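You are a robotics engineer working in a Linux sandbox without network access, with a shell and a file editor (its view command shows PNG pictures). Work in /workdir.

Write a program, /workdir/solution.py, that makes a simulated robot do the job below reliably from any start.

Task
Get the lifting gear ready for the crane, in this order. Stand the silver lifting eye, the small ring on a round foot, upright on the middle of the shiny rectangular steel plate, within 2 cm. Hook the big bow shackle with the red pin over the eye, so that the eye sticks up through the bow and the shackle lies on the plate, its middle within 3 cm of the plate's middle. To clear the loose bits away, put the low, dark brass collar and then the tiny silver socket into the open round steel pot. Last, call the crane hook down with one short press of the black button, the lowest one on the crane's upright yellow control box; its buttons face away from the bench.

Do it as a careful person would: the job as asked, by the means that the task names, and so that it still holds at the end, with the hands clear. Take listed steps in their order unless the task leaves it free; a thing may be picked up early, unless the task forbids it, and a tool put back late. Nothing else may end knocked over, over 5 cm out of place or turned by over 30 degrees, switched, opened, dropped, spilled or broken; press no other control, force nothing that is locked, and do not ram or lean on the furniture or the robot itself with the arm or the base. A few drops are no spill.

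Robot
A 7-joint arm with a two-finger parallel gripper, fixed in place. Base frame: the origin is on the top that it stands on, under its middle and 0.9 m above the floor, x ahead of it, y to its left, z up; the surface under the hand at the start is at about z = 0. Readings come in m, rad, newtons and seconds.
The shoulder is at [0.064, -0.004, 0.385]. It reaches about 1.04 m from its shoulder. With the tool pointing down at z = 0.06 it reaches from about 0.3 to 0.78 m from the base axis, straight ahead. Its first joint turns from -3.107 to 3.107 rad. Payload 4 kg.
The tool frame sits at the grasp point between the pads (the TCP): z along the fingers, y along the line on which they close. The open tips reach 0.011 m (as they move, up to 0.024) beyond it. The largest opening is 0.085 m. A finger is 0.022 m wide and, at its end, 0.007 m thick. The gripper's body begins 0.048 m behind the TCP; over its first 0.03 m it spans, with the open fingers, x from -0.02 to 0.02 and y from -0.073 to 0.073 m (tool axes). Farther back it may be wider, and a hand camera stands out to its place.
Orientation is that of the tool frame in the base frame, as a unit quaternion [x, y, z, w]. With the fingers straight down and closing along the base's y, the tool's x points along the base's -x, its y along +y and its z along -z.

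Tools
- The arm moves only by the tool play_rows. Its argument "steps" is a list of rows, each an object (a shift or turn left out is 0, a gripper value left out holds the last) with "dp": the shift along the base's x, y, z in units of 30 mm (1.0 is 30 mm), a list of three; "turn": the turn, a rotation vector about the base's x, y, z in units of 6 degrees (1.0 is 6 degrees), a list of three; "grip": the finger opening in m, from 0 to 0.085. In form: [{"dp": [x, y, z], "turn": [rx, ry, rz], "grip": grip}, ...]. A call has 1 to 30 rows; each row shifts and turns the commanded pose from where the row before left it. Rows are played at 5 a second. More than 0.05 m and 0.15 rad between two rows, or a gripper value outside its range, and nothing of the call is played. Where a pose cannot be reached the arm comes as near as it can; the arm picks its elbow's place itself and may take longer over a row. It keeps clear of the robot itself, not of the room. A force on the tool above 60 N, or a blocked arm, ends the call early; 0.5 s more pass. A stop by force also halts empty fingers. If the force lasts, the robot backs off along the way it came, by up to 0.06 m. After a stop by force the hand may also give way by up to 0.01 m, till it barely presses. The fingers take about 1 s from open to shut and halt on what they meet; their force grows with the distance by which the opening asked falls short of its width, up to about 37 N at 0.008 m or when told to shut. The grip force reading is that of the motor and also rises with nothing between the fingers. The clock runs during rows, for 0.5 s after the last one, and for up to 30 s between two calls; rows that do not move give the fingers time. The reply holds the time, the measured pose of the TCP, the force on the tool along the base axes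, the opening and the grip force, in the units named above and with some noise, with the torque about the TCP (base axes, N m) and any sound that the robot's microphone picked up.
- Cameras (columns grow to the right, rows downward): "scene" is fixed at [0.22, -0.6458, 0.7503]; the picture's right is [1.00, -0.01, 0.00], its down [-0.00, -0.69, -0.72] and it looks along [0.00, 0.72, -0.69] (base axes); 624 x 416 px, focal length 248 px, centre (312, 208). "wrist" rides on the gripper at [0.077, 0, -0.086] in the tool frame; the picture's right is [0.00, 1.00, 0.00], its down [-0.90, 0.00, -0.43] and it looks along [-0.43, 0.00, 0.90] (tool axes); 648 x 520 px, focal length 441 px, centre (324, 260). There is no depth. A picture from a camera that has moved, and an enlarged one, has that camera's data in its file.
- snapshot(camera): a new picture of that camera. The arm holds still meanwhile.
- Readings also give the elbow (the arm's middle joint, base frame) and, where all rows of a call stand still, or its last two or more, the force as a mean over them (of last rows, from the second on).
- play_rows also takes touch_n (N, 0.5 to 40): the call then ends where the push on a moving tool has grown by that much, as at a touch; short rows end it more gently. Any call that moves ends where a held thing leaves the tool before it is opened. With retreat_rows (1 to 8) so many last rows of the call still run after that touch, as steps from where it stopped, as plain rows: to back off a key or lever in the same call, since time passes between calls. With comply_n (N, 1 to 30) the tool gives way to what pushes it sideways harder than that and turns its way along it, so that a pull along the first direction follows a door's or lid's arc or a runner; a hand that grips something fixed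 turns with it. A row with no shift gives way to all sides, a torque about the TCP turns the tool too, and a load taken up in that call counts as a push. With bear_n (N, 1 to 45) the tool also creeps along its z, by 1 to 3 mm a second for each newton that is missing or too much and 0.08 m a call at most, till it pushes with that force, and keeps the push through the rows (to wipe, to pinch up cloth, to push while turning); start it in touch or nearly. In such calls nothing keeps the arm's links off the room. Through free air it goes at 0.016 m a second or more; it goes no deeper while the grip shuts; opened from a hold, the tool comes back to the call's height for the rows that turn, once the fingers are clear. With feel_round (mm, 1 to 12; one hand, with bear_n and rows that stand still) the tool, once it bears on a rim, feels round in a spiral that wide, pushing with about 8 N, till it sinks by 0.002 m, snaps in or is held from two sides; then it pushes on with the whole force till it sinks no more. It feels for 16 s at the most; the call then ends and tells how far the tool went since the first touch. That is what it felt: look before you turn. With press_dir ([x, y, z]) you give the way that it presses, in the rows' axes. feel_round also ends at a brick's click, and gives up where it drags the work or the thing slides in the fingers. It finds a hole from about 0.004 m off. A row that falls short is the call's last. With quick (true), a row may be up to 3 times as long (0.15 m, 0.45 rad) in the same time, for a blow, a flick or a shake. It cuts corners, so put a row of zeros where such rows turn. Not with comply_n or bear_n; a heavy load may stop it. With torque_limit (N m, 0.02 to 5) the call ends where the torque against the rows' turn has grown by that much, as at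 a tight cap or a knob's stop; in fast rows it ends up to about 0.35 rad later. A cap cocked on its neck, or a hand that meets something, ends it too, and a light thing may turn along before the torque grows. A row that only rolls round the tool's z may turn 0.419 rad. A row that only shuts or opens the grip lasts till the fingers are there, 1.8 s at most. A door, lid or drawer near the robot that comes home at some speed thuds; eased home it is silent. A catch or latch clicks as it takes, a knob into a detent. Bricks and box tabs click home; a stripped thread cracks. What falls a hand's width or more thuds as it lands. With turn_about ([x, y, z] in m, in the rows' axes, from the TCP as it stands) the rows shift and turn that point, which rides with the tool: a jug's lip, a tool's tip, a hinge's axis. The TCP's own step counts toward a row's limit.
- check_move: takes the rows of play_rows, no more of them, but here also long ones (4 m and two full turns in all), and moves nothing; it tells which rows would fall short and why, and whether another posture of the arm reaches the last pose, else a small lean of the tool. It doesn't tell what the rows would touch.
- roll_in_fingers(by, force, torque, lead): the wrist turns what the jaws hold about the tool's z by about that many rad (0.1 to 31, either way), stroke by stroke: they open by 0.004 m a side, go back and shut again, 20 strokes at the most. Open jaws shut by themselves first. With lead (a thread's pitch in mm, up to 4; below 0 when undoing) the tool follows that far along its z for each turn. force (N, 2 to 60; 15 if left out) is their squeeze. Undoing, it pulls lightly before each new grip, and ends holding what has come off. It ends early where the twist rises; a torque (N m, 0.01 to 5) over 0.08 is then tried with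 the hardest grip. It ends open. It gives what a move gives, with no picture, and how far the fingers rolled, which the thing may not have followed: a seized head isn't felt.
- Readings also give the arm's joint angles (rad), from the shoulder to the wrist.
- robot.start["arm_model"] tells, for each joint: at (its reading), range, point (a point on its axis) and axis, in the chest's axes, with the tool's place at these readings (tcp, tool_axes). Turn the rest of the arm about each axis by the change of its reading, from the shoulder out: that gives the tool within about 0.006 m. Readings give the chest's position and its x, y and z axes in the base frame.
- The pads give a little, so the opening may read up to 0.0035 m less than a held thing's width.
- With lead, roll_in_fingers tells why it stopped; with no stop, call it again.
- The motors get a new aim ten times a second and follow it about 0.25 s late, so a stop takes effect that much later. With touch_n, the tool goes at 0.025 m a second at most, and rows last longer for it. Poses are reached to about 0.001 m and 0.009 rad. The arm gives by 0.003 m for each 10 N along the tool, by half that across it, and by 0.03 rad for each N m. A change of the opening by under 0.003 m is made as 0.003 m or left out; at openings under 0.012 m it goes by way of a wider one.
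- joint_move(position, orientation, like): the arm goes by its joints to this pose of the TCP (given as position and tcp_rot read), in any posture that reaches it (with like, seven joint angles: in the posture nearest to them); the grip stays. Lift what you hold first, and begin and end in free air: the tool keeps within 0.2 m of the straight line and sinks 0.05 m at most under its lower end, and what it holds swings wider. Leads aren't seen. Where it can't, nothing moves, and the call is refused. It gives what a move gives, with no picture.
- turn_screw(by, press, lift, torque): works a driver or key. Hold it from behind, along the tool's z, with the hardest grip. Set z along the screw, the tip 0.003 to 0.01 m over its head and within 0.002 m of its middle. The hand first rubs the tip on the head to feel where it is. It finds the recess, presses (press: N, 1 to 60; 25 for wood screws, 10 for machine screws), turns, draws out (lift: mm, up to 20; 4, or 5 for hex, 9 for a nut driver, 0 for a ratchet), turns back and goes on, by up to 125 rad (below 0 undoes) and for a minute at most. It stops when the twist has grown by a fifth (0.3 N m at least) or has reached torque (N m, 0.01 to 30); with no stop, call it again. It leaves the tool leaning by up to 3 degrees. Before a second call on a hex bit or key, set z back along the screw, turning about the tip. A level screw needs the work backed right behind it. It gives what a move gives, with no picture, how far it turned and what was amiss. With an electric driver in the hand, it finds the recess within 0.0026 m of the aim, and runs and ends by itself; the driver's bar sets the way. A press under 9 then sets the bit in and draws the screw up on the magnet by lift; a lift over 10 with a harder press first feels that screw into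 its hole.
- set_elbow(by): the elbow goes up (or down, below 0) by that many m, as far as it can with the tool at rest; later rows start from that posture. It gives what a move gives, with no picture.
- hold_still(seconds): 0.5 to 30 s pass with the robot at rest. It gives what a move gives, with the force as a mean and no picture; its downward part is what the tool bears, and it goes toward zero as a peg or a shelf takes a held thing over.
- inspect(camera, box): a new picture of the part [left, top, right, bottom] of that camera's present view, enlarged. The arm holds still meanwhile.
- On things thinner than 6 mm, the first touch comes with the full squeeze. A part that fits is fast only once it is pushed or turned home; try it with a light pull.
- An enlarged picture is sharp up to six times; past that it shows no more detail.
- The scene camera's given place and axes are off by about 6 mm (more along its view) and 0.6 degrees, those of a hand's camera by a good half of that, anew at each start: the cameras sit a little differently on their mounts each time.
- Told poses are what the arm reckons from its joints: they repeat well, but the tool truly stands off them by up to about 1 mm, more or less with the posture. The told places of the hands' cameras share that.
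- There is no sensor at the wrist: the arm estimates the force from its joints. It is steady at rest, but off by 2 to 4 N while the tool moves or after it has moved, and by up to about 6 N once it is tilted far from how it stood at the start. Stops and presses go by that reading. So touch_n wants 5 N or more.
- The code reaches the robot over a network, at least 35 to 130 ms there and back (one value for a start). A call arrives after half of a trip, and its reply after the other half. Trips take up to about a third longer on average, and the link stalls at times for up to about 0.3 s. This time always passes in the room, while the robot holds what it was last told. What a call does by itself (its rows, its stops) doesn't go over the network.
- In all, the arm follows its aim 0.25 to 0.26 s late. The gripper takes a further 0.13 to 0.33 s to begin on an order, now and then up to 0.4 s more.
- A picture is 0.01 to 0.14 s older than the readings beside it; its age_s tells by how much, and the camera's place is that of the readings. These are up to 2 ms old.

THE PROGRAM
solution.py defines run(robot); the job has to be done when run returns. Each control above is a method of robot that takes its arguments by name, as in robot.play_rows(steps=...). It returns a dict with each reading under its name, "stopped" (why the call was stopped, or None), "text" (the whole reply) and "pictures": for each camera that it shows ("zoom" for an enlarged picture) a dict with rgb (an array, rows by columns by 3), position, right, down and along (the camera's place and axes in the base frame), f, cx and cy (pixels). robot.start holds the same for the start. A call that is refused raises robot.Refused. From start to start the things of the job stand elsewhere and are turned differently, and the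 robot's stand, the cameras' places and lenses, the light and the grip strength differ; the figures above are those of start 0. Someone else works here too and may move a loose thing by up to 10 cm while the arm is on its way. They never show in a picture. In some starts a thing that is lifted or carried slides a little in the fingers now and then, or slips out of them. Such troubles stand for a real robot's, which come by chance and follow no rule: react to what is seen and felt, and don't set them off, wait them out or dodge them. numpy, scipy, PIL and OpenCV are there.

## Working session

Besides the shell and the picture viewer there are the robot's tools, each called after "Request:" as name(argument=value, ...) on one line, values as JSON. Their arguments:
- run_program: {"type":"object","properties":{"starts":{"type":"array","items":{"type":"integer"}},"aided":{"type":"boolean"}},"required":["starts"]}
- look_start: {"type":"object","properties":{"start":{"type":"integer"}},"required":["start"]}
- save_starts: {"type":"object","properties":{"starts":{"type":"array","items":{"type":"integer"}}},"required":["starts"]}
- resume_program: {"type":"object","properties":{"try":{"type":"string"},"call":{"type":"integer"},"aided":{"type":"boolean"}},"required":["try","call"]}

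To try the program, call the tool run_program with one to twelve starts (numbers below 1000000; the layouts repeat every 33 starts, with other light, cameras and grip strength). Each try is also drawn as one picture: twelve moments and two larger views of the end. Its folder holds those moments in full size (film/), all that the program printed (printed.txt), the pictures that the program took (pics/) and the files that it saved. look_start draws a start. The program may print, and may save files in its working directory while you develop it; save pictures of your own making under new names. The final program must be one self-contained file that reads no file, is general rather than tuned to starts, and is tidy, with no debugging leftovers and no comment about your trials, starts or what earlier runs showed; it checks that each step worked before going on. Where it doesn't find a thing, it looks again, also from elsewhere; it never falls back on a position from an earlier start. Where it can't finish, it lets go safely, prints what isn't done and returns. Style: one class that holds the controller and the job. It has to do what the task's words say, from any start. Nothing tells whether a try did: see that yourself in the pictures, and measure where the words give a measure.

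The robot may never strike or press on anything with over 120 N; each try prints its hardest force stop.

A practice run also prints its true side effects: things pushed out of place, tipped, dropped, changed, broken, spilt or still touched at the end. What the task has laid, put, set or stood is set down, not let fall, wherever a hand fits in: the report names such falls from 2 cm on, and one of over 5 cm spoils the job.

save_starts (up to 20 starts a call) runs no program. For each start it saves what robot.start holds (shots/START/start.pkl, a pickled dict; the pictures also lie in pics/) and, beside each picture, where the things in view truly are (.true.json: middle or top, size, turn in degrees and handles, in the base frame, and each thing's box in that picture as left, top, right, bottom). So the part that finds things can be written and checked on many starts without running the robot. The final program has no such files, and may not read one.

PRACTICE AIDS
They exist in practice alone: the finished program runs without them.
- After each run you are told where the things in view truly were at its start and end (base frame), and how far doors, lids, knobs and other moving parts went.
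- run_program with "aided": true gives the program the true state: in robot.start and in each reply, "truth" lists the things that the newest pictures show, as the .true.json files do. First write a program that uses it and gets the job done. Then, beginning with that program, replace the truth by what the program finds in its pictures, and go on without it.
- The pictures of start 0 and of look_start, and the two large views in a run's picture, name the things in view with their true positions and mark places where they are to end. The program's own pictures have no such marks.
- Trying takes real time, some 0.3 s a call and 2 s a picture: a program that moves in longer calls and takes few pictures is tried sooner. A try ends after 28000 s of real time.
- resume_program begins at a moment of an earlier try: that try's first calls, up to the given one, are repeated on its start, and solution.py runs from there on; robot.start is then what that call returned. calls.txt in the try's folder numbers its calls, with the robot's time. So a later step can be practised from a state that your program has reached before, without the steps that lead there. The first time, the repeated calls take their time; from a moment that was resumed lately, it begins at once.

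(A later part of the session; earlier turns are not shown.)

```bash
cd /workdir && python3 -c "
import json,pickle
for i in range(33):
    try: s=pickle.load(open(f'shots/{i}/start.pkl','rb'))
    except: continue
    print('==',i,s['position'],s['tcp_rot'],s['pictures']['scene']['position'],s['pictures']['scene']['along'],s['pictures']['scene']['f'],s['pictures']['wrist']['f'], s['chest position'])
    seen=set()
    for c in ['scene','wrist']:
        for t in json.load(open(f'shots/{i}/pics/000_{c}.true.json'))['things']:
            if t['name'] in seen: continue
            seen.add(t['name'])
            print('   ',t['name'],t['centre'],t.get('size'),t.get('yaw'),t.get('tilt'),t.get('axis',''),t.get('handles',''))
"
```

```text
== 0 [0.3814, 0.3359, 0.3486] [0.0, 1.0, 0.0, 0.0] [ 0.22   -0.6458  0.7503] [ 0.0045  0.722  -0.6919] 247.7 440.9 [-0.0, -0.0001, 0.3847]
    lifting eye [0.4, 0.403, 0.031] [0.05, 0.039, 0.062] 78.0 0  
    jig plate [0.386, 0.151, 0.01] [0.2, 0.14, 0.02] -49.0 0  
    big bow shackle [0.164, 0.246, 0.014] [0.157, 0.115, 0.035] -45.0 3  
    brass collar [0.492, 0.349, 0.01] [0.036, 0.031, 0.02] 125.0 0  
    oil pot [0.58, 0.512, 0.04] [0.098, 0.093, 0.08] 130.0 0  
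    socket [0.57, 0.115, 0.014] [0.019, 0.018, 0.028] 60.0 0  
    micrometer [0.333, 0.443, 0.008] [0.132, 0.052, 0.015] 42.0 0  
    dot marker mark button [0.523, 0.601, 0.059] None None None [0.0, 0.0, -1.0] [[0.523, 0.601, 0.065]]
== 1 [0.5378, -0.0776, 0.2978] [0.0, 1.0, -0.001, 0.0] [ 0.2204 -0.4978  0.749 ] [ 0.0686  0.3744 -0.9247] 282.9 440.9 [-0.0001, -0.0001, 0.385]
    lifting eye [0.386, 0.181, 0.031] [0.05, 0.039, 0.062] 43.0 0  
    jig plate [0.184, -0.271, 0.01] [0.2, 0.14, 0.02] -85.0 0  
    big bow shackle [0.443, -0.176, 0.014] [0.157, 0.115, 0.035] -90.0 3  
    brass collar [0.722, -0.105, 0.01] [0.036, 0.031, 0.02] 72.0 0  
    oil pot [0.767, -0.245, 0.04] [0.098, 0.093, 0.08] 38.0 0  
    socket [0.396, -0.353, 0.014] [0.019, 0.018, 0.028] 69.0 0  
    crane hoist down button [0.558, -0.494, 0.16] None None None [0.0, 1.0, 0.0] [[0.558, -0.5, 0.16]]
    dot marker mark button [0.745, 0.005, 0.059] None None None [0.0, 0.0, -1.0] [[0.745, 0.005, 0.065]]
    dot marker stylus [0.83, 0.07, 0.174] None None None [0.0, 0.0, -1.0] 
    micrometer [0.398, 0.094, 0.008] [0.132, 0.052, 0.015] -3.0 0  
    crane hoist up button [0.558, -0.494, 0.23] None None None [0.0, 1.0, 0.0] [[0.558, -0.5, 0.23]]
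    crane emergency stop [0.558, -0.52, 0.31] None None None [0.0, 1.0, 0.0] [[0.558, -0.528, 0.31]]
    paste tin [0.57, 0.28, 0.035] [0.077, 0.077, 0.07] -3.0 0  
    dot marker power switch [0.905, 0.02, 0.065] None None None [0.0, 0.0, -1.0] [[0.905, 0.02, 0.074]]
== 2 [0.5151, -0.1733, 0.3296] [0.0, 1.0, 0.0, 0.0] [ 0.2229 -0.4972  0.5902] [ 0.5033  0.48   -0.7185] 303.6 440.9 [0.0001, 0.0, 0.3849]
    lifting eye [0.512, -0.058, 0.031] [0.05, 0.039, 0.062] 36.0 0  
    jig plate [0.42, -0.291, 0.01] [0.2, 0.14, 0.02] 0.0 0  
    big bow shackle [0.375, -0.122, 0.014] [0.157, 0.115, 0.035] -90.0 3  
    brass collar [0.601, 0.013, 0.01] [0.036, 0.031, 0.02] 74.0 0  
    oil pot [0.786, -0.109, 0.04] [0.098, 0.093, 0.08] -69.0 0  
    socket [0.747, -0.208, 0.014] [0.019, 0.018, 0.028] 117.0 0  
    crane hoist down button [0.558, -0.444, 0.16] None None None [0.0, 1.0, 0.0] [[0.558, -0.45, 0.16]]
    crane hoist up button [0.558, -0.444, 0.23] None None None [0.0, 1.0, 0.0] [[0.558, -0.45, 0.23]]
    crane emergency stop [0.558, -0.47, 0.31] None None None [0.0, 1.0, 0.0] [[0.558, -0.478, 0.31]]
    micrometer [0.498, 0.053, 0.008] [0.132, 0.052, 0.015] -3.0 0  
    dot marker mark button [0.745, 0.055, 0.059] None None None [0.0, 0.0, -1.0] [[0.745, 0.055, 0.065]]
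== 3 [0.3243, -0.3259, 0.3837] [0.0, 1.0, 0.0, 0.0] [ 0.0541 -0.5007  0.5902] [ 0.6854 -0.1182 -0.7185] 266.8 440.9 [-0.0, -0.0001, 0.3848]
    lifting eye [0.56, -0.05, 0.031] [0.05, 0.039, 0.062] -109.0 0  
    jig plate [0.309, -0.257, 0.01] [0.2, 0.14, 0.02] 1.0 0  
    big bow shackle [0.402, -0.077, 0.014] [0.157, 0.115, 0.035] -90.0 3  
    brass collar [0.659, 0.042, 0.01] [0.036, 0.031, 0.02] 79.0 0  
    oil pot [0.859, -0.08, 0.04] [0.098, 0.093, 0.08] -146.0 0  
    socket [0.66, -0.34, 0.014] [0.019, 0.018, 0.028] -62.0 0  
    crane hoist down button [0.558, -0.494, 0.16] None None None [0.0, 1.0, 0.0] [[0.558, -0.5, 0.16]]
    crane emergency stop [0.558, -0.52, 0.31] None None None [0.0, 1.0, 0.0] [[0.558, -0.528, 0.31]]
    crane hoist up button [0.558, -0.494, 0.23] None None None [0.0, 1.0, 0.0] [[0.558, -0.5, 0.23]]
== 4 [0.3522, 0.2962, 0.3833] [0.0, 1.0, 0.0, 0.0] [ 0.2206 -0.4953  0.7509] [ 0.0981  0.7973 -0.5955] 259.0 440.9 [0.0002, -0.0, 0.3848]
    lifting eye [0.416, 0.26, 0.031] [0.05, 0.039, 0.062] 72.0 0  
    jig plate [0.295, -0.008, 0.01] [0.2, 0.14, 0.02] 129.0 0  
    big bow shackle [0.196, 0.189, 0.014] [0.157, 0.115, 0.035] -45.0 3  
    brass collar [0.604, 0.549, 0.01] [0.036, 0.031, 0.02] 71.0 0  
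    oil pot [0.76, 0.496, 0.04] [0.098, 0.093, 0.08] -105.0 0  
    socket [0.612, 0.283, 0.014] [0.019, 0.018, 0.028] 29.0 0  
    micrometer [0.291, 0.414, 0.008] [0.132, 0.052, 0.015] 42.0 0  
    crane hoist up button [0.708, 0.081, 0.23] None None None [-0.71, 0.71, 0.0] [[0.713, 0.076, 0.23]]
    dot marker mark button [0.488, 0.566, 0.059] None None None [0.0, 0.0, -1.0] [[0.488, 0.566, 0.065]]
    crane emergency stop [0.727, 0.062, 0.31] None None None [-0.71, 0.71, 0.0] [[0.733, 0.056, 0.31]]
== 5 [0.4837, -0.1792, 0.4005] [-0.001, 1.0, 0.0, 0.0] [ 0.0542 -0.6469  0.5918] [ 0.7191  0.5277 -0.4521] 278.3 440.9 [0.0001, -0.0001, 0.385]
    lifting eye [0.543, 0.15, 0.031] [0.05, 0.039, 0.062] 90.0 0  
    jig plate [0.333, -0.101, 0.01] [0.2, 0.14, 0.02] 129.0 0  
    big bow shackle [0.271, 0.111, 0.014] [0.157, 0.115, 0.035] -90.0 3  
    brass collar [0.607, 0.114, 0.01] [0.036, 0.031, 0.02] 113.0 0  
    oil pot [0.872, -0.164, 0.04] [0.098, 0.093, 0.08] 175.0 0  
    socket [0.566, 0.045, 0.014] [0.019, 0.018, 0.028] -90.0 0  
    crane hoist down button [0.458, -0.294, 0.16] None None None [0.0, 1.0, 0.0] [[0.458, -0.3, 0.16]]
    crane emergency stop [0.458, -0.32, 0.31] None None None [0.0, 1.0, 0.0] [[0.458, -0.328, 0.31]]
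    crane hoist up button [0.458, -0.294, 0.23] None None None [0.0, 1.0, 0.0] [[0.458, -0.3, 0.23]]
== 6 [0.2382, -0.3935, 0.3585] [-0.001, 1.0, 0.0, 0.0] [0.3979 0.6455 0.5914] [-0.3497 -0.7792 -0.5202] 305.4 440.9 [-0.0001, 0.0001, 0.3848]
    lifting eye [0.456, -0.227, 0.031] [0.05, 0.039, 0.062] -23.0 0  
    jig plate [0.327, -0.342, 0.01] [0.2, 0.14, 0.02] 3.0 0  
    big bow shackle [0.355, -0.067, 0.014] [0.157, 0.115, 0.035] -135.0 3  
    brass collar [0.569, -0.293, 0.01] [0.036, 0.031, 0.02] 53.0 0  
    oil pot [0.553, -0.652, 0.04] [0.098, 0.093, 0.08] 147.0 0  
    socket [0.151, -0.293, 0.014] [0.019, 0.018, 0.028] 26.0 0  
== 7 [0.5423, 0.035, 0.3054] [0.0, 1.0, 0.0, 0.0] [ 0.0524 -0.6458  0.7512] [ 0.4245  0.7161 -0.5541] 320.4 440.9 [0.0, -0.0, 0.3847]
    lifting eye [0.497, 0.497, 0.031] [0.05, 0.039, 0.062] 135.0 0  
    jig plate [0.463, 0.061, 0.01] [0.2, 0.14, 0.02] 58.0 0  
    big bow shackle [0.275, 0.186, 0.014] [0.157, 0.115, 0.035] -45.0 3  
    brass collar [0.582, 0.457, 0.01] [0.036, 0.031, 0.02] -11.0 0  
    oil pot [0.7, 0.416, 0.04] [0.098, 0.093, 0.08] 64.0 0  
    crane hoist down button [0.743, 0.116, 0.16] None None None [-0.71, 0.71, 0.0] [[0.748, 0.111, 0.16]]
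    crane emergency stop [0.762, 0.098, 0.31] None None None [-0.71, 0.71, 0.0] [[0.768, 0.092, 0.31]]
== 8 [0.4837, -0.2479, 0.3715] [0.0, 1.0, -0.001, 0.0] [ 0.4013 -0.6462  0.7501] [ 0.2191  0.6445 -0.7325] 255.8 440.9 [0.0, 0.0001, 0.3849]
    lifting eye [0.486, -0.027, 0.031] [0.05, 0.039, 0.062] -46.0 0  
    jig plate [0.326, -0.274, 0.01] [0.2, 0.14, 0.02] -173.0 0  
    big bow shackle [0.315, 0.025, 0.014] [0.157, 0.115, 0.035] -90.0 3  
    brass collar [0.517, 0.07, 0.01] [0.036, 0.031, 0.02] -26.0 0  
    oil pot [0.891, -0.219, 0.04] [0.098, 0.093, 0.08] 81.0 0  
    socket [0.473, -0.266, 0.014] [0.019, 0.018, 0.028] -164.0 0  
    crane hoist down button [0.558, -0.444, 0.16] None None None [0.0, 1.0, 0.0] [[0.558, -0.45, 0.16]]
    crane emergency stop [0.558, -0.47, 0.31] None None None [0.0, 1.0, 0.0] [[0.558, -0.478, 0.31]]
    crane hoist up button [0.558, -0.444, 0.23] None None None [0.0, 1.0, 0.0] [[0.558, -0.45, 0.23]]
== 9 [0.4805, -0.0415, 0.3457] [0.0, 1.0, 0.0, 0.0] [ 0.0541 -0.4995  0.5903] [ 0.7016  0.0876 -0.7072] 249.6 440.9 [0.0003, -0.0, 0.3848]
    lifting eye [0.519, -0.113, 0.031] [0.05, 0.039, 0.062] -163.0 0  
    jig plate [0.19, -0.201, 0.01] [0.2, 0.14, 0.02] 88.0 0  
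    big bow shackle [0.372, -0.038, 0.014] [0.157, 0.115, 0.035] -90.0 3  
    brass collar [0.596, 0.081, 0.01] [0.036, 0.031, 0.02] 108.0 0  
    oil pot [0.693, -0.223, 0.04] [0.098, 0.093, 0.08] -142.0 0  
    socket [0.815, -0.264, 0.014] [0.019, 0.018, 0.028] 20.0 0  
    crane hoist down button [0.558, -0.494, 0.16] None None None [0.0, 1.0, 0.0] [[0.558, -0.5, 0.16]]
    dot marker mark button [0.745, 0.005, 0.059] None None None [0.0, 0.0, -1.0] [[0.745, 0.005, 0.065]]
    micrometer [0.498, 0.177, 0.008] [0.132, 0.052, 0.015] -3.0 0  
    dot marker stylus [0.83, 0.07, 0.174] None None None [0.0, 0.0, -1.0] 
== 10 [0.4099, -0.3566, 0.3463] [-0.001, 1.0, 0.0, 0.0] [0.2179 0.4969 0.7499] [-0.364  -0.5277 -0.7675] 244.4 440.9 [-0.0001, -0.0001, 0.3848]
    lifting eye [0.498, -0.035, 0.031] [0.05, 0.039, 0.062] 67.0 0  
    jig plate [0.238, -0.305, 0.01] [0.2, 0.14, 0.02] 24.0 0  
    big bow shackle [0.381, -0.117, 0.014] [0.157, 0.115, 0.035] -135.0 3  
    brass collar [0.396, -0.39, 0.01] [0.036, 0.031, 0.02] 153.0 0  
    oil pot [0.63, -0.631, 0.04] [0.098, 0.093, 0.08] -131.0 0  
    socket [0.47, -0.401, 0.014] [0.019, 0.018, 0.028] -49.0 0  
    crane emergency stop [0.169, -0.55, 0.31] None None None [0.71, 0.71, 0.0] [[0.163, -0.556, 0.31]]
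    dot marker mark button [0.672, -0.311, 0.059] None None None [0.0, 0.0, -1.0] [[0.672, -0.311, 0.065]]
    dot marker stylus [0.778, -0.325, 0.174] None None None [0.0, 0.0, -1.0] 
== 11 [0.4919, 0.2245, 0.3551] [0.001, 1.0, 0.0, 0.0] [ 0.2212 -0.6444  0.5929] [ 0.1931  0.9473 -0.2558] 238.2 440.9 [0.0001, 0.0002, 0.3848]
    lifting eye [0.381, 0.452, 0.031] [0.05, 0.039, 0.062] 4.0 0  
    jig plate [0.504, 0.252, 0.01] [0.2, 0.14, 0.02] -114.0 0  
    big bow shackle [0.261, 0.129, 0.014] [0.157, 0.115, 0.035] -45.0 3  
    brass collar [0.344, 0.289, 0.01] [0.036, 0.031, 0.02] -71.0 0  
    oil pot [0.638, 0.526, 0.04] [0.098, 0.093, 0.08] -164.0 0  
    socket [0.558, 0.124, 0.014] [0.019, 0.018, 0.028] 82.0 0  
    crane emergency stop [0.762, 0.098, 0.31] None None None [-0.71, 0.71, 0.0] [[0.768, 0.092, 0.31]]
== 12 [0.5019, 0.2075, 0.3591] [-0.001, 1.0, 0.0, -0.001] [ 0.0526 -0.4967  0.7503] [ 0.4365  0.5605 -0.7037] 277.8 440.9 [0.0, -0.0001, 0.3848]
    lifting eye [0.357, 0.202, 0.031] [0.05, 0.039, 0.062] -53.0 0  
    jig plate [0.263, -0.25, 0.01] [0.2, 0.14, 0.02] -4.0 0  
    big bow shackle [0.33, -0.074, 0.014] [0.157, 0.115, 0.035] -90.0 3  
    brass collar [0.474, -0.012, 0.01] [0.036, 0.031, 0.02] 122.0 0  
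    oil pot [0.688, -0.291, 0.04] [0.098, 0.093, 0.08] 11.0 0  
    socket [0.746, -0.139, 0.014] [0.019, 0.018, 0.028] 177.0 0  
    crane hoist down button [0.558, -0.494, 0.16] None None None [0.0, 1.0, 0.0] [[0.558, -0.5, 0.16]]
    paste tin [0.57, 0.28, 0.035] [0.077, 0.077, 0.07] -3.0 0  
    micrometer [0.498, 0.192, 0.008] [0.132, 0.052, 0.015] -3.0 0  
    dot marker stylus [0.83, 0.07, 0.174] None None None [0.0, 0.0, -1.0] 
    wire brush [0.25, 0.3, 0.02] [0.266, 0.03, 0.04] 0.0 0  [[0.174, 0.3, 0.033]]
    dot marker mark button [0.745, 0.005, 0.059] None None None [0.0, 0.0, -1.0] [[0.745, 0.005, 0.065]]
== 13 [0.1228, -0.3555, 0.3023] [0.001, 1.0, 0.0, 0.0] [0.3999 0.4953 0.751 ] [-0.0188 -0.8092 -0.5873] 322.0 440.9 [-0.0001, -0.0, 0.3846]
    lifting eye [0.366, -0.176, 0.031] [0.05, 0.039, 0.062] 52.0 0  
    jig plate [0.231, -0.27, 0.01] [0.2, 0.14, 0.02] 52.0 0  
    big bow shackle [0.362, -0.021, 0.014] [0.157, 0.115, 0.035] -135.0 3  
    brass collar [0.424, -0.198, 0.01] [0.036, 0.031, 0.02] 39.0 0  
    oil pot [0.696, -0.578, 0.04] [0.098, 0.093, 0.08] -56.0 0  
    socket [0.542, -0.522, 0.014] [0.019, 0.018, 0.028] -44.0 0  
    crane hoist down button [0.187, -0.531, 0.16] None None None [0.71, 0.71, 0.0] [[0.182, -0.536, 0.16]]
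== 14 [0.4266, 0.1719, 0.3084] [0.0, 1.0, 0.0, 0.001] [0.2214 0.4973 0.5894] [ 0.2328 -0.4588 -0.8575] 240.6 440.9 [0.0001, 0.0001, 0.385]
    lifting eye [0.284, 0.566, 0.031] [0.05, 0.039, 0.062] 135.0 0  
    jig plate [0.37, 0.33, 0.01] [0.2, 0.14, 0.02] 142.0 0  
    big bow shackle [0.058, 0.348, 0.014] [0.157, 0.115, 0.035] -45.0 3  
    brass collar [0.557, 0.674, 0.01] [0.036, 0.031, 0.02] -57.0 0  
    oil pot [0.701, 0.592, 0.04] [0.098, 0.093, 0.08] -5.0 0  
    socket [0.491, 0.619, 0.014] [0.019, 0.018, 0.028] -139.0 0  
== 15 [0.5373, -0.1641, 0.3211] [0.0, 1.0, 0.0, 0.0] [ 0.0541 -0.4992  0.5903] [ 0.6967  0.1386 -0.7038] 262.4 440.9 [0.0001, -0.0001, 0.3849]
    lifting eye [0.469, -0.043, 0.031] [0.05, 0.039, 0.062] 91.0 0  
    jig plate [0.206, -0.22, 0.01] [0.2, 0.14, 0.02] 87.0 0  
    big bow shackle [0.3, 0.048, 0.014] [0.157, 0.115, 0.035] -90.0 3  
    brass collar [0.692, 0.003, 0.01] [0.036, 0.031, 0.02] -3.0 0  
    oil pot [0.693, -0.282, 0.04] [0.098, 0.093, 0.08] -176.0 0  
    socket [0.536, -0.285, 0.014] [0.019, 0.018, 0.028] 51.0 0  
    crane hoist down button [0.608, -0.444, 0.16] None None None [0.0, 1.0, 0.0] [[0.608, -0.45, 0.16]]
    crane hoist up button [0.608, -0.444, 0.23] None None None [0.0, 1.0, 0.0] [[0.608, -0.45, 0.23]]
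    crane emergency stop [0.608, -0.47, 0.31] None None None [0.0, 1.0, 0.0] [[0.608, -0.478, 0.31]]
    dot marker mark button [0.795, 0.055, 0.059] None None None [0.0, 0.0, -1.0] [[0.795, 0.055, 0.065]]
    micrometer [0.466, 0.144, 0.008] [0.132, 0.052, 0.015] -3.0 0  
== 16 [0.4794, -0.2558, 0.3913] [-0.001, 1.0, 0.0, 0.0] [ 0.2217 -0.6478  0.7492] [ 0.2927  0.3683 -0.8824] 257.3 440.9 [-0.0, 0.0002, 0.3849]
    lifting eye [0.494, -0.041, 0.031] [0.05, 0.039, 0.062] -68.0 0  
    jig plate [0.383, -0.259, 0.01] [0.2, 0.14, 0.02] -60.0 0  
    big bow shackle [0.329, -0.009, 0.014] [0.157, 0.115, 0.035] -135.0 3  
    brass collar [0.472, -0.58, 0.01] [0.036, 0.031, 0.02] -152.0 0  
    oil pot [0.718, -0.495, 0.04] [0.098, 0.093, 0.08] 102.0 0  
    socket [0.605, -0.408, 0.014] [0.019, 0.018, 0.028] -87.0 0  
    crane hoist down button [0.187, -0.531, 0.16] None None None [0.71, 0.71, 0.0] [[0.183, -0.536, 0.16]]
    dot marker stylus [0.778, -0.325, 0.174] None None None [0.0, 0.0, -1.0] 
    dot marker mark button [0.672, -0.311, 0.059] None None None [0.0, 0.0, -1.0] [[0.672, -0.311, 0.065]]
    micrometer [0.6, -0.113, 0.008] [0.132, 0.052, 0.015] -48.0 0  
    crane hoist up button [0.187, -0.531, 0.23] None None None [0.71, 0.71, 0.0] [[0.183, -0.536, 0.23]]
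    crane emergency stop [0.169, -0.55, 0.31] None None None [0.71, 0.71, 0.0] [[0.163, -0.556, 0.31]]
== 17 [0.4995, 0.1577, 0.3969] [0.0, 1.0, 0.0, 0.0] [0.0569 0.4955 0.5872] [ 0.6375 -0.4031 -0.6567] 247.1 440.9 [-0.0001, 0.0, 0.3849]
    lifting eye [0.413, 0.316, 0.031] [0.05, 0.039, 0.062] -36.0 0  
    jig plate [0.391, -0.07, 0.01] [0.2, 0.14, 0.02] -6.0 0  
    big bow shackle [0.201, 0.233, 0.014] [0.157, 0.115, 0.035] -90.0 3  
    brass collar [0.598, -0.096, 0.01] [0.036, 0.031, 0.02] -132.0 0  
    oil pot [0.638, 0.13, 0.04] [0.098, 0.093, 0.08] 105.0 0  
    socket [0.672, 0.034, 0.014] [0.019, 0.018, 0.028] 163.0 0  
    dot marker mark button [0.695, 0.255, 0.059] None None None [0.0, 0.0, -1.0] [[0.695, 0.255, 0.065]]
    micrometer [0.448, 0.244, 0.008] [0.132, 0.052, 0.015] -3.0 0  
== 18 [0.5379, 0.1332, 0.3029] [0.0, 1.0, 0.0, 0.0] [ 0.0545 -0.5002  0.7507] [ 0.7626 -0.0403 -0.6456] 232.6 440.9 [0.0002, 0.0, 0.3847]
    lifting eye [0.557, 0.007, 0.031] [0.05, 0.039, 0.062] 73.0 0  
    jig plate [0.342, -0.29, 0.01] [0.2, 0.14, 0.02] 141.0 0  
    big bow shackle [0.422, 0.003, 0.014] [0.157, 0.115, 0.035] -90.0 3  
    brass collar [0.533, -0.245, 0.01] [0.036, 0.031, 0.02] 47.0 0  
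    oil pot [0.792, -0.136, 0.04] [0.098, 0.093, 0.08] -130.0 0  
    socket [0.691, -0.225, 0.014] [0.019, 0.018, 0.028] 113.0 0  
    micrometer [0.498, 0.141, 0.008] [0.132, 0.052, 0.015] -3.0 0  
    paste tin [0.57, 0.28, 0.035] [0.077, 0.077, 0.07] -3.0 0  
    dot marker stylus [0.83, 0.07, 0.174] None None None [0.0, 0.0, -1.0] 
    dot marker mark button [0.745, 0.005, 0.059] None None None [0.0, 0.0, -1.0] [[0.745, 0.005, 0.065]]
    wire brush [0.25, 0.3, 0.02] [0.266, 0.03, 0.04] 0.0 0  [[0.174, 0.3, 0.033]]
== 19 [0.205, 0.4434, 0.3191] [-0.001, 1.0, 0.001, 0.001] [ 0.4014 -0.4954  0.591 ] [ 0.2397  0.7807 -0.5772] 303.0 440.9 [0.0001, 0.0001, 0.3849]
    lifting eye [0.33, 0.299, 0.031] [0.05, 0.039, 0.062] 80.0 0  
    jig plate [0.297, 0.008, 0.01] [0.2, 0.14, 0.02] 108.0 0  
    big bow shackle [0.179, 0.261, 0.014] [0.157, 0.115, 0.035] -45.0 3  
    brass collar [0.431, 0.53, 0.01] [0.036, 0.031, 0.02] -65.0 0  
    oil pot [0.471, 0.151, 0.04] [0.098, 0.093, 0.08] -125.0 0  
    socket [0.574, 0.434, 0.014] [0.019, 0.018, 0.028] -17.0 0  
    crane hoist down button [0.743, 0.116, 0.16] None None None [-0.71, 0.71, 0.0] [[0.748, 0.111, 0.16]]
    micrometer [0.227, 0.43, 0.008] [0.132, 0.052, 0.015] 42.0 0  
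    paste tin [0.205, 0.672, 0.035] [0.077, 0.077, 0.07] 42.0 0  
    wire brush [-0.035, 0.46, 0.02] [0.266, 0.03, 0.04] 45.0 0  [[-0.089, 0.406, 0.033]]
    hand file [0.0, 0.283, 0.011] [0.26, 0.024, 0.024] 42.0 1  
    dot marker mark button [0.523, 0.601, 0.059] None None None [0.0, 0.0, -1.0] [[0.523, 0.601, 0.065]]
    dot marker stylus [0.538, 0.707, 0.174] None None None [0.0, 0.0, -1.0] 
== 20 [0.5006, -0.1152, 0.3691] [0.0, 1.0, 0.0, 0.001] [0.0533 0.4975 0.5902] [ 0.5562 -0.4173 -0.7187] 231.8 440.9 [-0.0001, 0.0001, 0.3849]
    lifting eye [0.4, 0.32, 0.031] [0.05, 0.039, 0.062] -49.0 0  
    jig plate [0.385, 0.12, 0.01] [0.2, 0.14, 0.02] -7.0 0  
    big bow shackle [0.098, 0.272, 0.014] [0.157, 0.115, 0.035] -90.0 3  
    brass collar [0.789, 0.173, 0.01] [0.036, 0.031, 0.02] 93.0 0  
    oil pot [0.636, -0.035, 0.04] [0.098, 0.093, 0.08] 99.0 0  
    socket [0.552, 0.104, 0.014] [0.019, 0.018, 0.028] 140.0 0  
== 21 [0.3551, -0.3656, 0.3514] [0.0, 1.0, 0.0, 0.0] [0.2226 0.4968 0.7503] [ 0.4411 -0.5562 -0.7043] 277.7 440.9 [-0.0001, 0.0002, 0.3847]
    lifting eye [0.554, -0.003, 0.031] [0.05, 0.039, 0.062] 163.0 0  
    jig plate [0.427, -0.263, 0.01] [0.2, 0.14, 0.02] 103.0 0  
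    big bow shackle [0.422, 0.192, 0.014] [0.157, 0.115, 0.035] -90.0 3  
    brass collar [0.553, -0.091, 0.01] [0.036, 0.031, 0.02] 8.0 0  
    oil pot [0.598, -0.28, 0.04] [0.098, 0.093, 0.08] -170.0 0  
    socket [0.887, -0.246, 0.014] [0.019, 0.018, 0.028] -66.0 0  
    crane hoist down button [0.558, -0.444, 0.16] None None None [0.0, 1.0, 0.0] [[0.558, -0.45, 0.16]]
    crane hoist up button [0.558, -0.444, 0.23] None None None [0.0, 1.0, 0.0] [[0.558, -0.45, 0.23]]
== 22 [0.5294, -0.1255, 0.2971] [-0.001, 1.0, -0.001, 0.0] [ 0.2235 -0.498   0.5902] [ 0.6028  0.3425 -0.7206] 270.0 440.9 [0.0, 0.0, 0.3848]
    lifting eye [0.523, -0.056, 0.031] [0.05, 0.039, 0.062] 156.0 0  
    jig plate [0.37, -0.2, 0.01] [0.2, 0.14, 0.02] 160.0 0  
    big bow shackle [0.317, -0.001, 0.014] [0.157, 0.115, 0.035] -90.0 3  
    brass collar [0.753, -0.079, 0.01] [0.036, 0.031, 0.02] -76.0 0  
    oil pot [0.818, -0.242, 0.04] [0.098, 0.093, 0.08] 175.0 0  
    socket [0.804, -0.143, 0.014] [0.019, 0.018, 0.028] 96.0 0  
    crane hoist down button [0.558, -0.494, 0.16] None None None [0.0, 1.0, 0.0] [[0.558, -0.5, 0.16]]
    dot marker mark button [0.745, 0.005, 0.059] None None None [0.0, 0.0, -1.0] [[0.745, 0.005, 0.065]]
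    crane hoist up button [0.558, -0.494, 0.23] None None None [0.0, 1.0, 0.0] [[0.558, -0.5, 0.23]]
    dot marker stylus [0.83, 0.07, 0.174] None None None [0.0, 0.0, -1.0] 
    crane emergency stop [0.558, -0.52, 0.31] None None None [0.0, 1.0, 0.0] [[0.558, -0.528, 0.31]]
    micrometer [0.498, 0.158, 0.008] [0.132, 0.052, 0.015] -3.0 0  
== 23 [0.3951, -0.2635, 0.3227] [0.0, 1.0, 0.0, 0.0] [ 0.0516 -0.496   0.7504] [ 0.2702  0.6879 -0.6737] 215.0 440.9 [-0.0001, -0.0001, 0.3847]
    lifting eye [0.542, -0.129, 0.031] [0.05, 0.039, 0.062] 13.0 0  
    jig plate [0.379, -0.281, 0.01] [0.2, 0.14, 0.02] -49.0 0  
    big bow shackle [0.342, 0.008, 0.014] [0.157, 0.115, 0.035] -90.0 3  
    brass collar [0.708, -0.342, 0.01] [0.036, 0.031, 0.02] -67.0 0  
    oil pot [0.842, -0.329, 0.04] [0.098, 0.093, 0.08] -80.0 0  
    socket [0.56, -0.22, 0.014] [0.019, 0.018, 0.028] 134.0 0  
    crane hoist down button [0.558, -0.494, 0.16] None None None [0.0, 1.0, 0.0] [[0.558, -0.5, 0.16]]
    crane hoist up button [0.558, -0.494, 0.23] None None None [0.0, 1.0, 0.0] [[0.558, -0.5, 0.23]]
    crane emergency stop [0.558, -0.52, 0.31] None None None [0.0, 1.0, 0.0] [[0.558, -0.528, 0.31]]
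== 24 [0.4522, 0.0858, 0.4018] [-0.003, 1.0, -0.001, 0.002] [ 0.2234 -0.4973  0.5905] [ 0.5699  0.4708 -0.6735] 238.6 440.9 [-0.0, 0.0001, 0.3847]
    lifting eye [0.455, 0.007, 0.031] [0.05, 0.039, 0.062] 39.0 0  
    jig plate [0.369, -0.264, 0.01] [0.2, 0.14, 0.02] 117.0 0  
    big bow shackle [0.32, 0.0, 0.014] [0.157, 0.115, 0.035] -90.0 3  
    brass collar [0.645, 0.087, 0.01] [0.036, 0.031, 0.02] -38.0 0  
    oil pot [0.687, -0.266, 0.04] [0.098, 0.093, 0.08] -139.0 0  
    socket [0.816, -0.291, 0.014] [0.019, 0.018, 0.028] -72.0 0  
    crane hoist down button [0.558, -0.494, 0.16] None None None [0.0, 1.0, 0.0] [[0.558, -0.5, 0.16]]
    micrometer [0.498, 0.135, 0.008] [0.132, 0.052, 0.015] -3.0 0  
    paste tin [0.57, 0.28, 0.035] [0.077, 0.077, 0.07] -3.0 0  
    dot marker stylus [0.83, 0.07, 0.174] None None None [0.0, 0.0, -1.0] 
== 25 [0.5254, -0.1388, 0.3803] [-0.001, 1.0, 0.0, 0.001] [ 0.0533 -0.6468  0.7508] [ 0.5654  0.5457 -0.6185] 283.7 440.9 [-0.0, 0.0001, 0.3848]
    lifting eye [0.44, 0.081, 0.031] [0.05, 0.039, 0.062] 40.0 0  
    jig plate [0.423, -0.324, 0.01] [0.2, 0.14, 0.02] 157.0 0  
    big bow shackle [0.497, -0.067, 0.014] [0.157, 0.115, 0.035] -90.0 3  
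    brass collar [0.612, 0.15, 0.01] [0.036, 0.031, 0.02] 25.0 0  
    oil pot [0.759, -0.143, 0.04] [0.098, 0.093, 0.08] 145.0 0  
    socket [0.392, -0.049, 0.014] [0.019, 0.018, 0.028] -18.0 0  
    crane hoist down button [0.558, -0.494, 0.16] None None None [0.0, 1.0, 0.0] [[0.558, -0.5, 0.16]]
    crane hoist up button [0.558, -0.494, 0.23] None None None [0.0, 1.0, 0.0] [[0.558, -0.5, 0.23]]
    crane emergency stop [0.558, -0.52, 0.31] None None None [0.0, 1.0, 0.0] [[0.558, -0.528, 0.31]]
    dot marker mark button [0.745, 0.005, 0.059] None None None [0.0, 0.0, -1.0] [[0.745, 0.005, 0.065]]
    dot marker stylus [0.83, 0.07, 0.174] None None None [0.0, 0.0, -1.0] 
== 26 [0.2486, -0.3868, 0.3638] [0.0, 1.0, 0.0, 0.0] [ 0.0515 -0.5013  0.7489] [ 0.261  -0.2224 -0.9394] 247.5 440.9 [0.0001, -0.0001, 0.3849]
    lifting eye [0.33, -0.336, 0.031] [0.05, 0.039, 0.062] -73.0 0  
    jig plate [0.015, -0.418, 0.01] [0.2, 0.14, 0.02] 132.0 0  
    big bow shackle [0.1, -0.244, 0.014] [0.157, 0.115, 0.035] -135.0 3  
    brass collar [0.253, -0.563, 0.01] [0.036, 0.031, 0.02] -135.0 0  
    oil pot [0.274, -0.677, 0.04] [0.098, 0.093, 0.08] 73.0 0  
    socket [0.356, -0.761, 0.014] [0.019, 0.018, 0.028] 70.0 0  
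    crane emergency stop [0.098, -0.762, 0.31] None None None [0.71, 0.71, 0.0] [[0.092, -0.768, 0.31]]
    micrometer [0.458, -0.255, 0.008] [0.132, 0.052, 0.015] -48.0 0  
== 27 [0.53, -0.1199, 0.3597] [-0.001, 1.0, 0.0, 0.0] [ 0.0544 -0.6479  0.5912] [ 0.7546  0.3541 -0.5524] 289.8 440.9 [0.0001, 0.0001, 0.3848]
    lifting eye [0.559, 0.15, 0.031] [0.05, 0.039, 0.062] 90.0 0  
    jig plate [0.308, -0.118, 0.01] [0.2, 0.14, 0.02] 170.0 0  
    big bow shackle [0.408, 0.125, 0.014] [0.157, 0.115, 0.035] -90.0 3  
    brass collar [0.599, 0.014, 0.01] [0.036, 0.031, 0.02] -26.0 0  
    oil pot [0.884, -0.146, 0.04] [0.098, 0.093, 0.08] 80.0 0  
    socket [0.742, -0.186, 0.014] [0.019, 0.018, 0.028] 150.0 0  
    crane hoist down button [0.458, -0.294, 0.16] None None None [0.0, 1.0, 0.0] [[0.458, -0.3, 0.16]]
    crane emergency stop [0.458, -0.32, 0.31] None None None [0.0, 1.0, 0.0] [[0.458, -0.328, 0.31]]
    crane hoist up button [0.458, -0.294, 0.23] None None None [0.0, 1.0, 0.0] [[0.458, -0.3, 0.23]]
== 28 [0.3835, -0.3616, 0.358] [-0.001, 1.0, -0.001, 0.0] [ 0.053  -0.6464  0.5909] [ 0.5149  0.6215 -0.5904] 284.1 440.9 [-0.0001, 0.0001, 0.3849]
    lifting eye [0.448, -0.063, 0.031] [0.05, 0.039, 0.062] -92.0 0  
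    jig plate [0.278, -0.22, 0.01] [0.2, 0.14, 0.02] -154.0 0  
    big bow shackle [0.312, 0.062, 0.014] [0.157, 0.115, 0.035] -90.0 3  
    brass collar [0.778, -0.11, 0.01] [0.036, 0.031, 0.02] 87.0 0  
    oil pot [0.632, -0.174, 0.04] [0.098, 0.093, 0.08] 90.0 0  
    socket [0.624, -0.028, 0.014] [0.019, 0.018, 0.028] 41.0 0  
    crane hoist down button [0.608, -0.444, 0.16] None None None [0.0, 1.0, 0.0] [[0.608, -0.45, 0.16]]
    crane emergency stop [0.608, -0.47, 0.31] None None None [0.0, 1.0, 0.0] [[0.608, -0.478, 0.31]]
    crane hoist up button [0.608, -0.444, 0.23] None None None [0.0, 1.0, 0.0] [[0.608, -0.45, 0.23]]
== 29 [0.5422, 0.0466, 0.3358] [0.0, 1.0, 0.001, -0.002] [ 0.4009 -0.6464  0.7498] [ 0.1632  0.6039 -0.7801] 313.4 440.9 [-0.0001, -0.0001, 0.3848]
    lifting eye [0.496, 0.054, 0.031] [0.05, 0.039, 0.062] -132.0 0  
    jig plate [0.196, -0.256, 0.01] [0.2, 0.14, 0.02] 17.0 0  
    big bow shackle [0.434, -0.171, 0.014] [0.157, 0.115, 0.035] -90.0 3  
    brass collar [0.536, 0.142, 0.01] [0.036, 0.031, 0.02] 95.0 0  
    oil pot [0.637, -0.161, 0.04] [0.098, 0.093, 0.08] 20.0 0  
    socket [0.668, -0.298, 0.014] [0.019, 0.018, 0.028] -66.0 0  
    crane hoist down button [0.508, -0.444, 0.16] None None None [0.0, 1.0, 0.0] [[0.508, -0.45, 0.16]]
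    dot marker stylus [0.78, 0.12, 0.174] None None None [0.0, 0.0, -1.0] 
    dot marker mark button [0.695, 0.055, 0.059] None None None [0.0, 0.0, -1.0] [[0.695, 0.055, 0.065]]
    micrometer [0.418, 0.144, 0.008] [0.132, 0.052, 0.015] -3.0 0  
    paste tin [0.52, 0.33, 0.035] [0.077, 0.077, 0.07] -3.0 0  
    dot marker power switch [0.855, 0.07, 0.065] None None None [0.0, 0.0, -1.0] [[0.855, 0.07, 0.074]]
== 30 [-0.0876, 0.4516, 0.3332] [-0.001, 1.0, 0.001, 0.0] [ 0.2193 -0.4951  0.5915] [-0.1312  0.8496 -0.5109] 276.4 440.9 [0.0, 0.0001, 0.3849]
    lifting eye [0.05, 0.639, 0.031] [0.05, 0.039, 0.062] 180.0 0  
    jig plate [0.339, 0.318, 0.01] [0.2, 0.14, 0.02] -81.0 0  
    big bow shackle [0.079, 0.399, 0.014] [0.157, 0.115, 0.035] 0.0 3  
    brass collar [0.092, 0.769, 0.01] [0.036, 0.031, 0.02] -115.0 0  
    oil pot [0.221, 0.751, 0.04] [0.098, 0.093, 0.08] -54.0 0  
    socket [0.148, 0.525, 0.014] [0.019, 0.018, 0.028] -152.0 0  
    micrometer [-0.094, 0.607, 0.008] [0.132, 0.052, 0.015] 87.0 0  
    paste tin [-0.28, 0.57, 0.035] [0.077, 0.077, 0.07] 87.0 0  
    dot marker mark button [-0.005, 0.745, 0.059] None None None [0.0, 0.0, -1.0] [[-0.005, 0.745, 0.065]]
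    wire brush [-0.3, 0.25, 0.02] [0.266, 0.03, 0.04] 90.0 0  [[-0.3, 0.174, 0.033]]
== 31 [0.45, -0.312, 0.3279] [-0.001, 1.0, 0.0, 0.0] [0.3993 0.496  0.7503] [-0.1187 -0.6964 -0.7078] 320.4 440.9 [0.0001, 0.0, 0.3848]
    lifting eye [0.312, -0.449, 0.031] [0.05, 0.039, 0.062] -148.0 0  
    jig plate [0.157, -0.543, 0.01] [0.2, 0.14, 0.02] -39.0 0  
    big bow shackle [0.097, -0.232, 0.014] [0.157, 0.115, 0.035] -135.0 3  
    brass collar [0.467, -0.544, 0.01] [0.036, 0.031, 0.02] 81.0 0  
    oil pot [0.598, -0.692, 0.04] [0.098, 0.093, 0.08] 24.0 0  
    micrometer [0.437, -0.338, 0.008] [0.132, 0.052, 0.015] -48.0 0  
    dot marker mark button [0.601, -0.523, 0.059] None None None [0.0, 0.0, -1.0] [[0.601, -0.523, 0.065]]
    paste tin [0.672, -0.205, 0.035] [0.077, 0.077, 0.07] -48.0 0  
    wire brush [0.46, 0.036, 0.02] [0.266, 0.03, 0.04] -45.0 0  [[0.406, 0.089, 0.033]]
== 32 [0.1322, 0.4615, 0.3343] [0.0, 1.0, 0.0, 0.0] [ 0.3972 -0.6455  0.592 ] [-0.4834  0.767  -0.422 ] 282.9 440.9 [0.0, 0.0, 0.3847]
    lifting eye [0.067, 0.415, 0.031] [0.05, 0.039, 0.062] -55.0 0  
    jig plate [0.295, 0.321, 0.01] [0.2, 0.14, 0.02] -46.0 0  
    big bow shackle [0.024, 0.267, 0.014] [0.157, 0.115, 0.035] 0.0 3  
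    brass collar [0.075, 0.53, 0.01] [0.036, 0.031, 0.02] 164.0 0  
    oil pot [0.232, 0.757, 0.04] [0.098, 0.093, 0.08] 173.0 0  
    socket [0.387, 0.639, 0.014] [0.019, 0.018, 0.028] -4.0 0  
    crane emergency stop [0.519, 0.558, 0.31] None None None [-1.0, 0.0, 0.0] [[0.528, 0.558, 0.31]]
```

```bash
cd /workdir && mkdir -p view && cat > mont.py <<'EOF'
import sys,pickle,numpy as np,cv2
def mont(ims,cols):
    h=max(i.shape[0] for i in ims); w=max(i.shape[1] for i in ims)
    rows=(len(ims)+cols-1)//cols
    M=np.zeros((rows*h,cols*w,3),np.uint8)
    for k,i in enumerate(ims):
        M[(k//cols)*h:(k//cols)*h+i.shape[0],(k%cols)*w:(k%cols)*w+i.shape[1]]=i
    return M
if __name__=='__main__':
    cam=sys.argv[1]; out=sys.argv[2]; ids=[int(a) for a in sys.argv[3:]]
    ims=[]
    for i in ids:
        s=pickle.load(open(f'shots/{i}/start.pkl','rb'))
        im=s['pictures'][cam]['rgb'][:,:,::-1].copy()
        cv2.putText(im,str(i),(5,25),0,0.9,(0,255,255),2)
        ims.append(im)
    cv2.imwrite(out,mont(ims,3))
EOF
python3 mont.py scene view/s0.png 0 1 2 3 4 5 6 7 8; python3 mont.py scene view/s1.png 9 10 11 12 13 14 15 16 17; python3 mont.py wrist view/w0.png 0 1 2 3 4 5 6 7 8
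```

```text
(no output)
```

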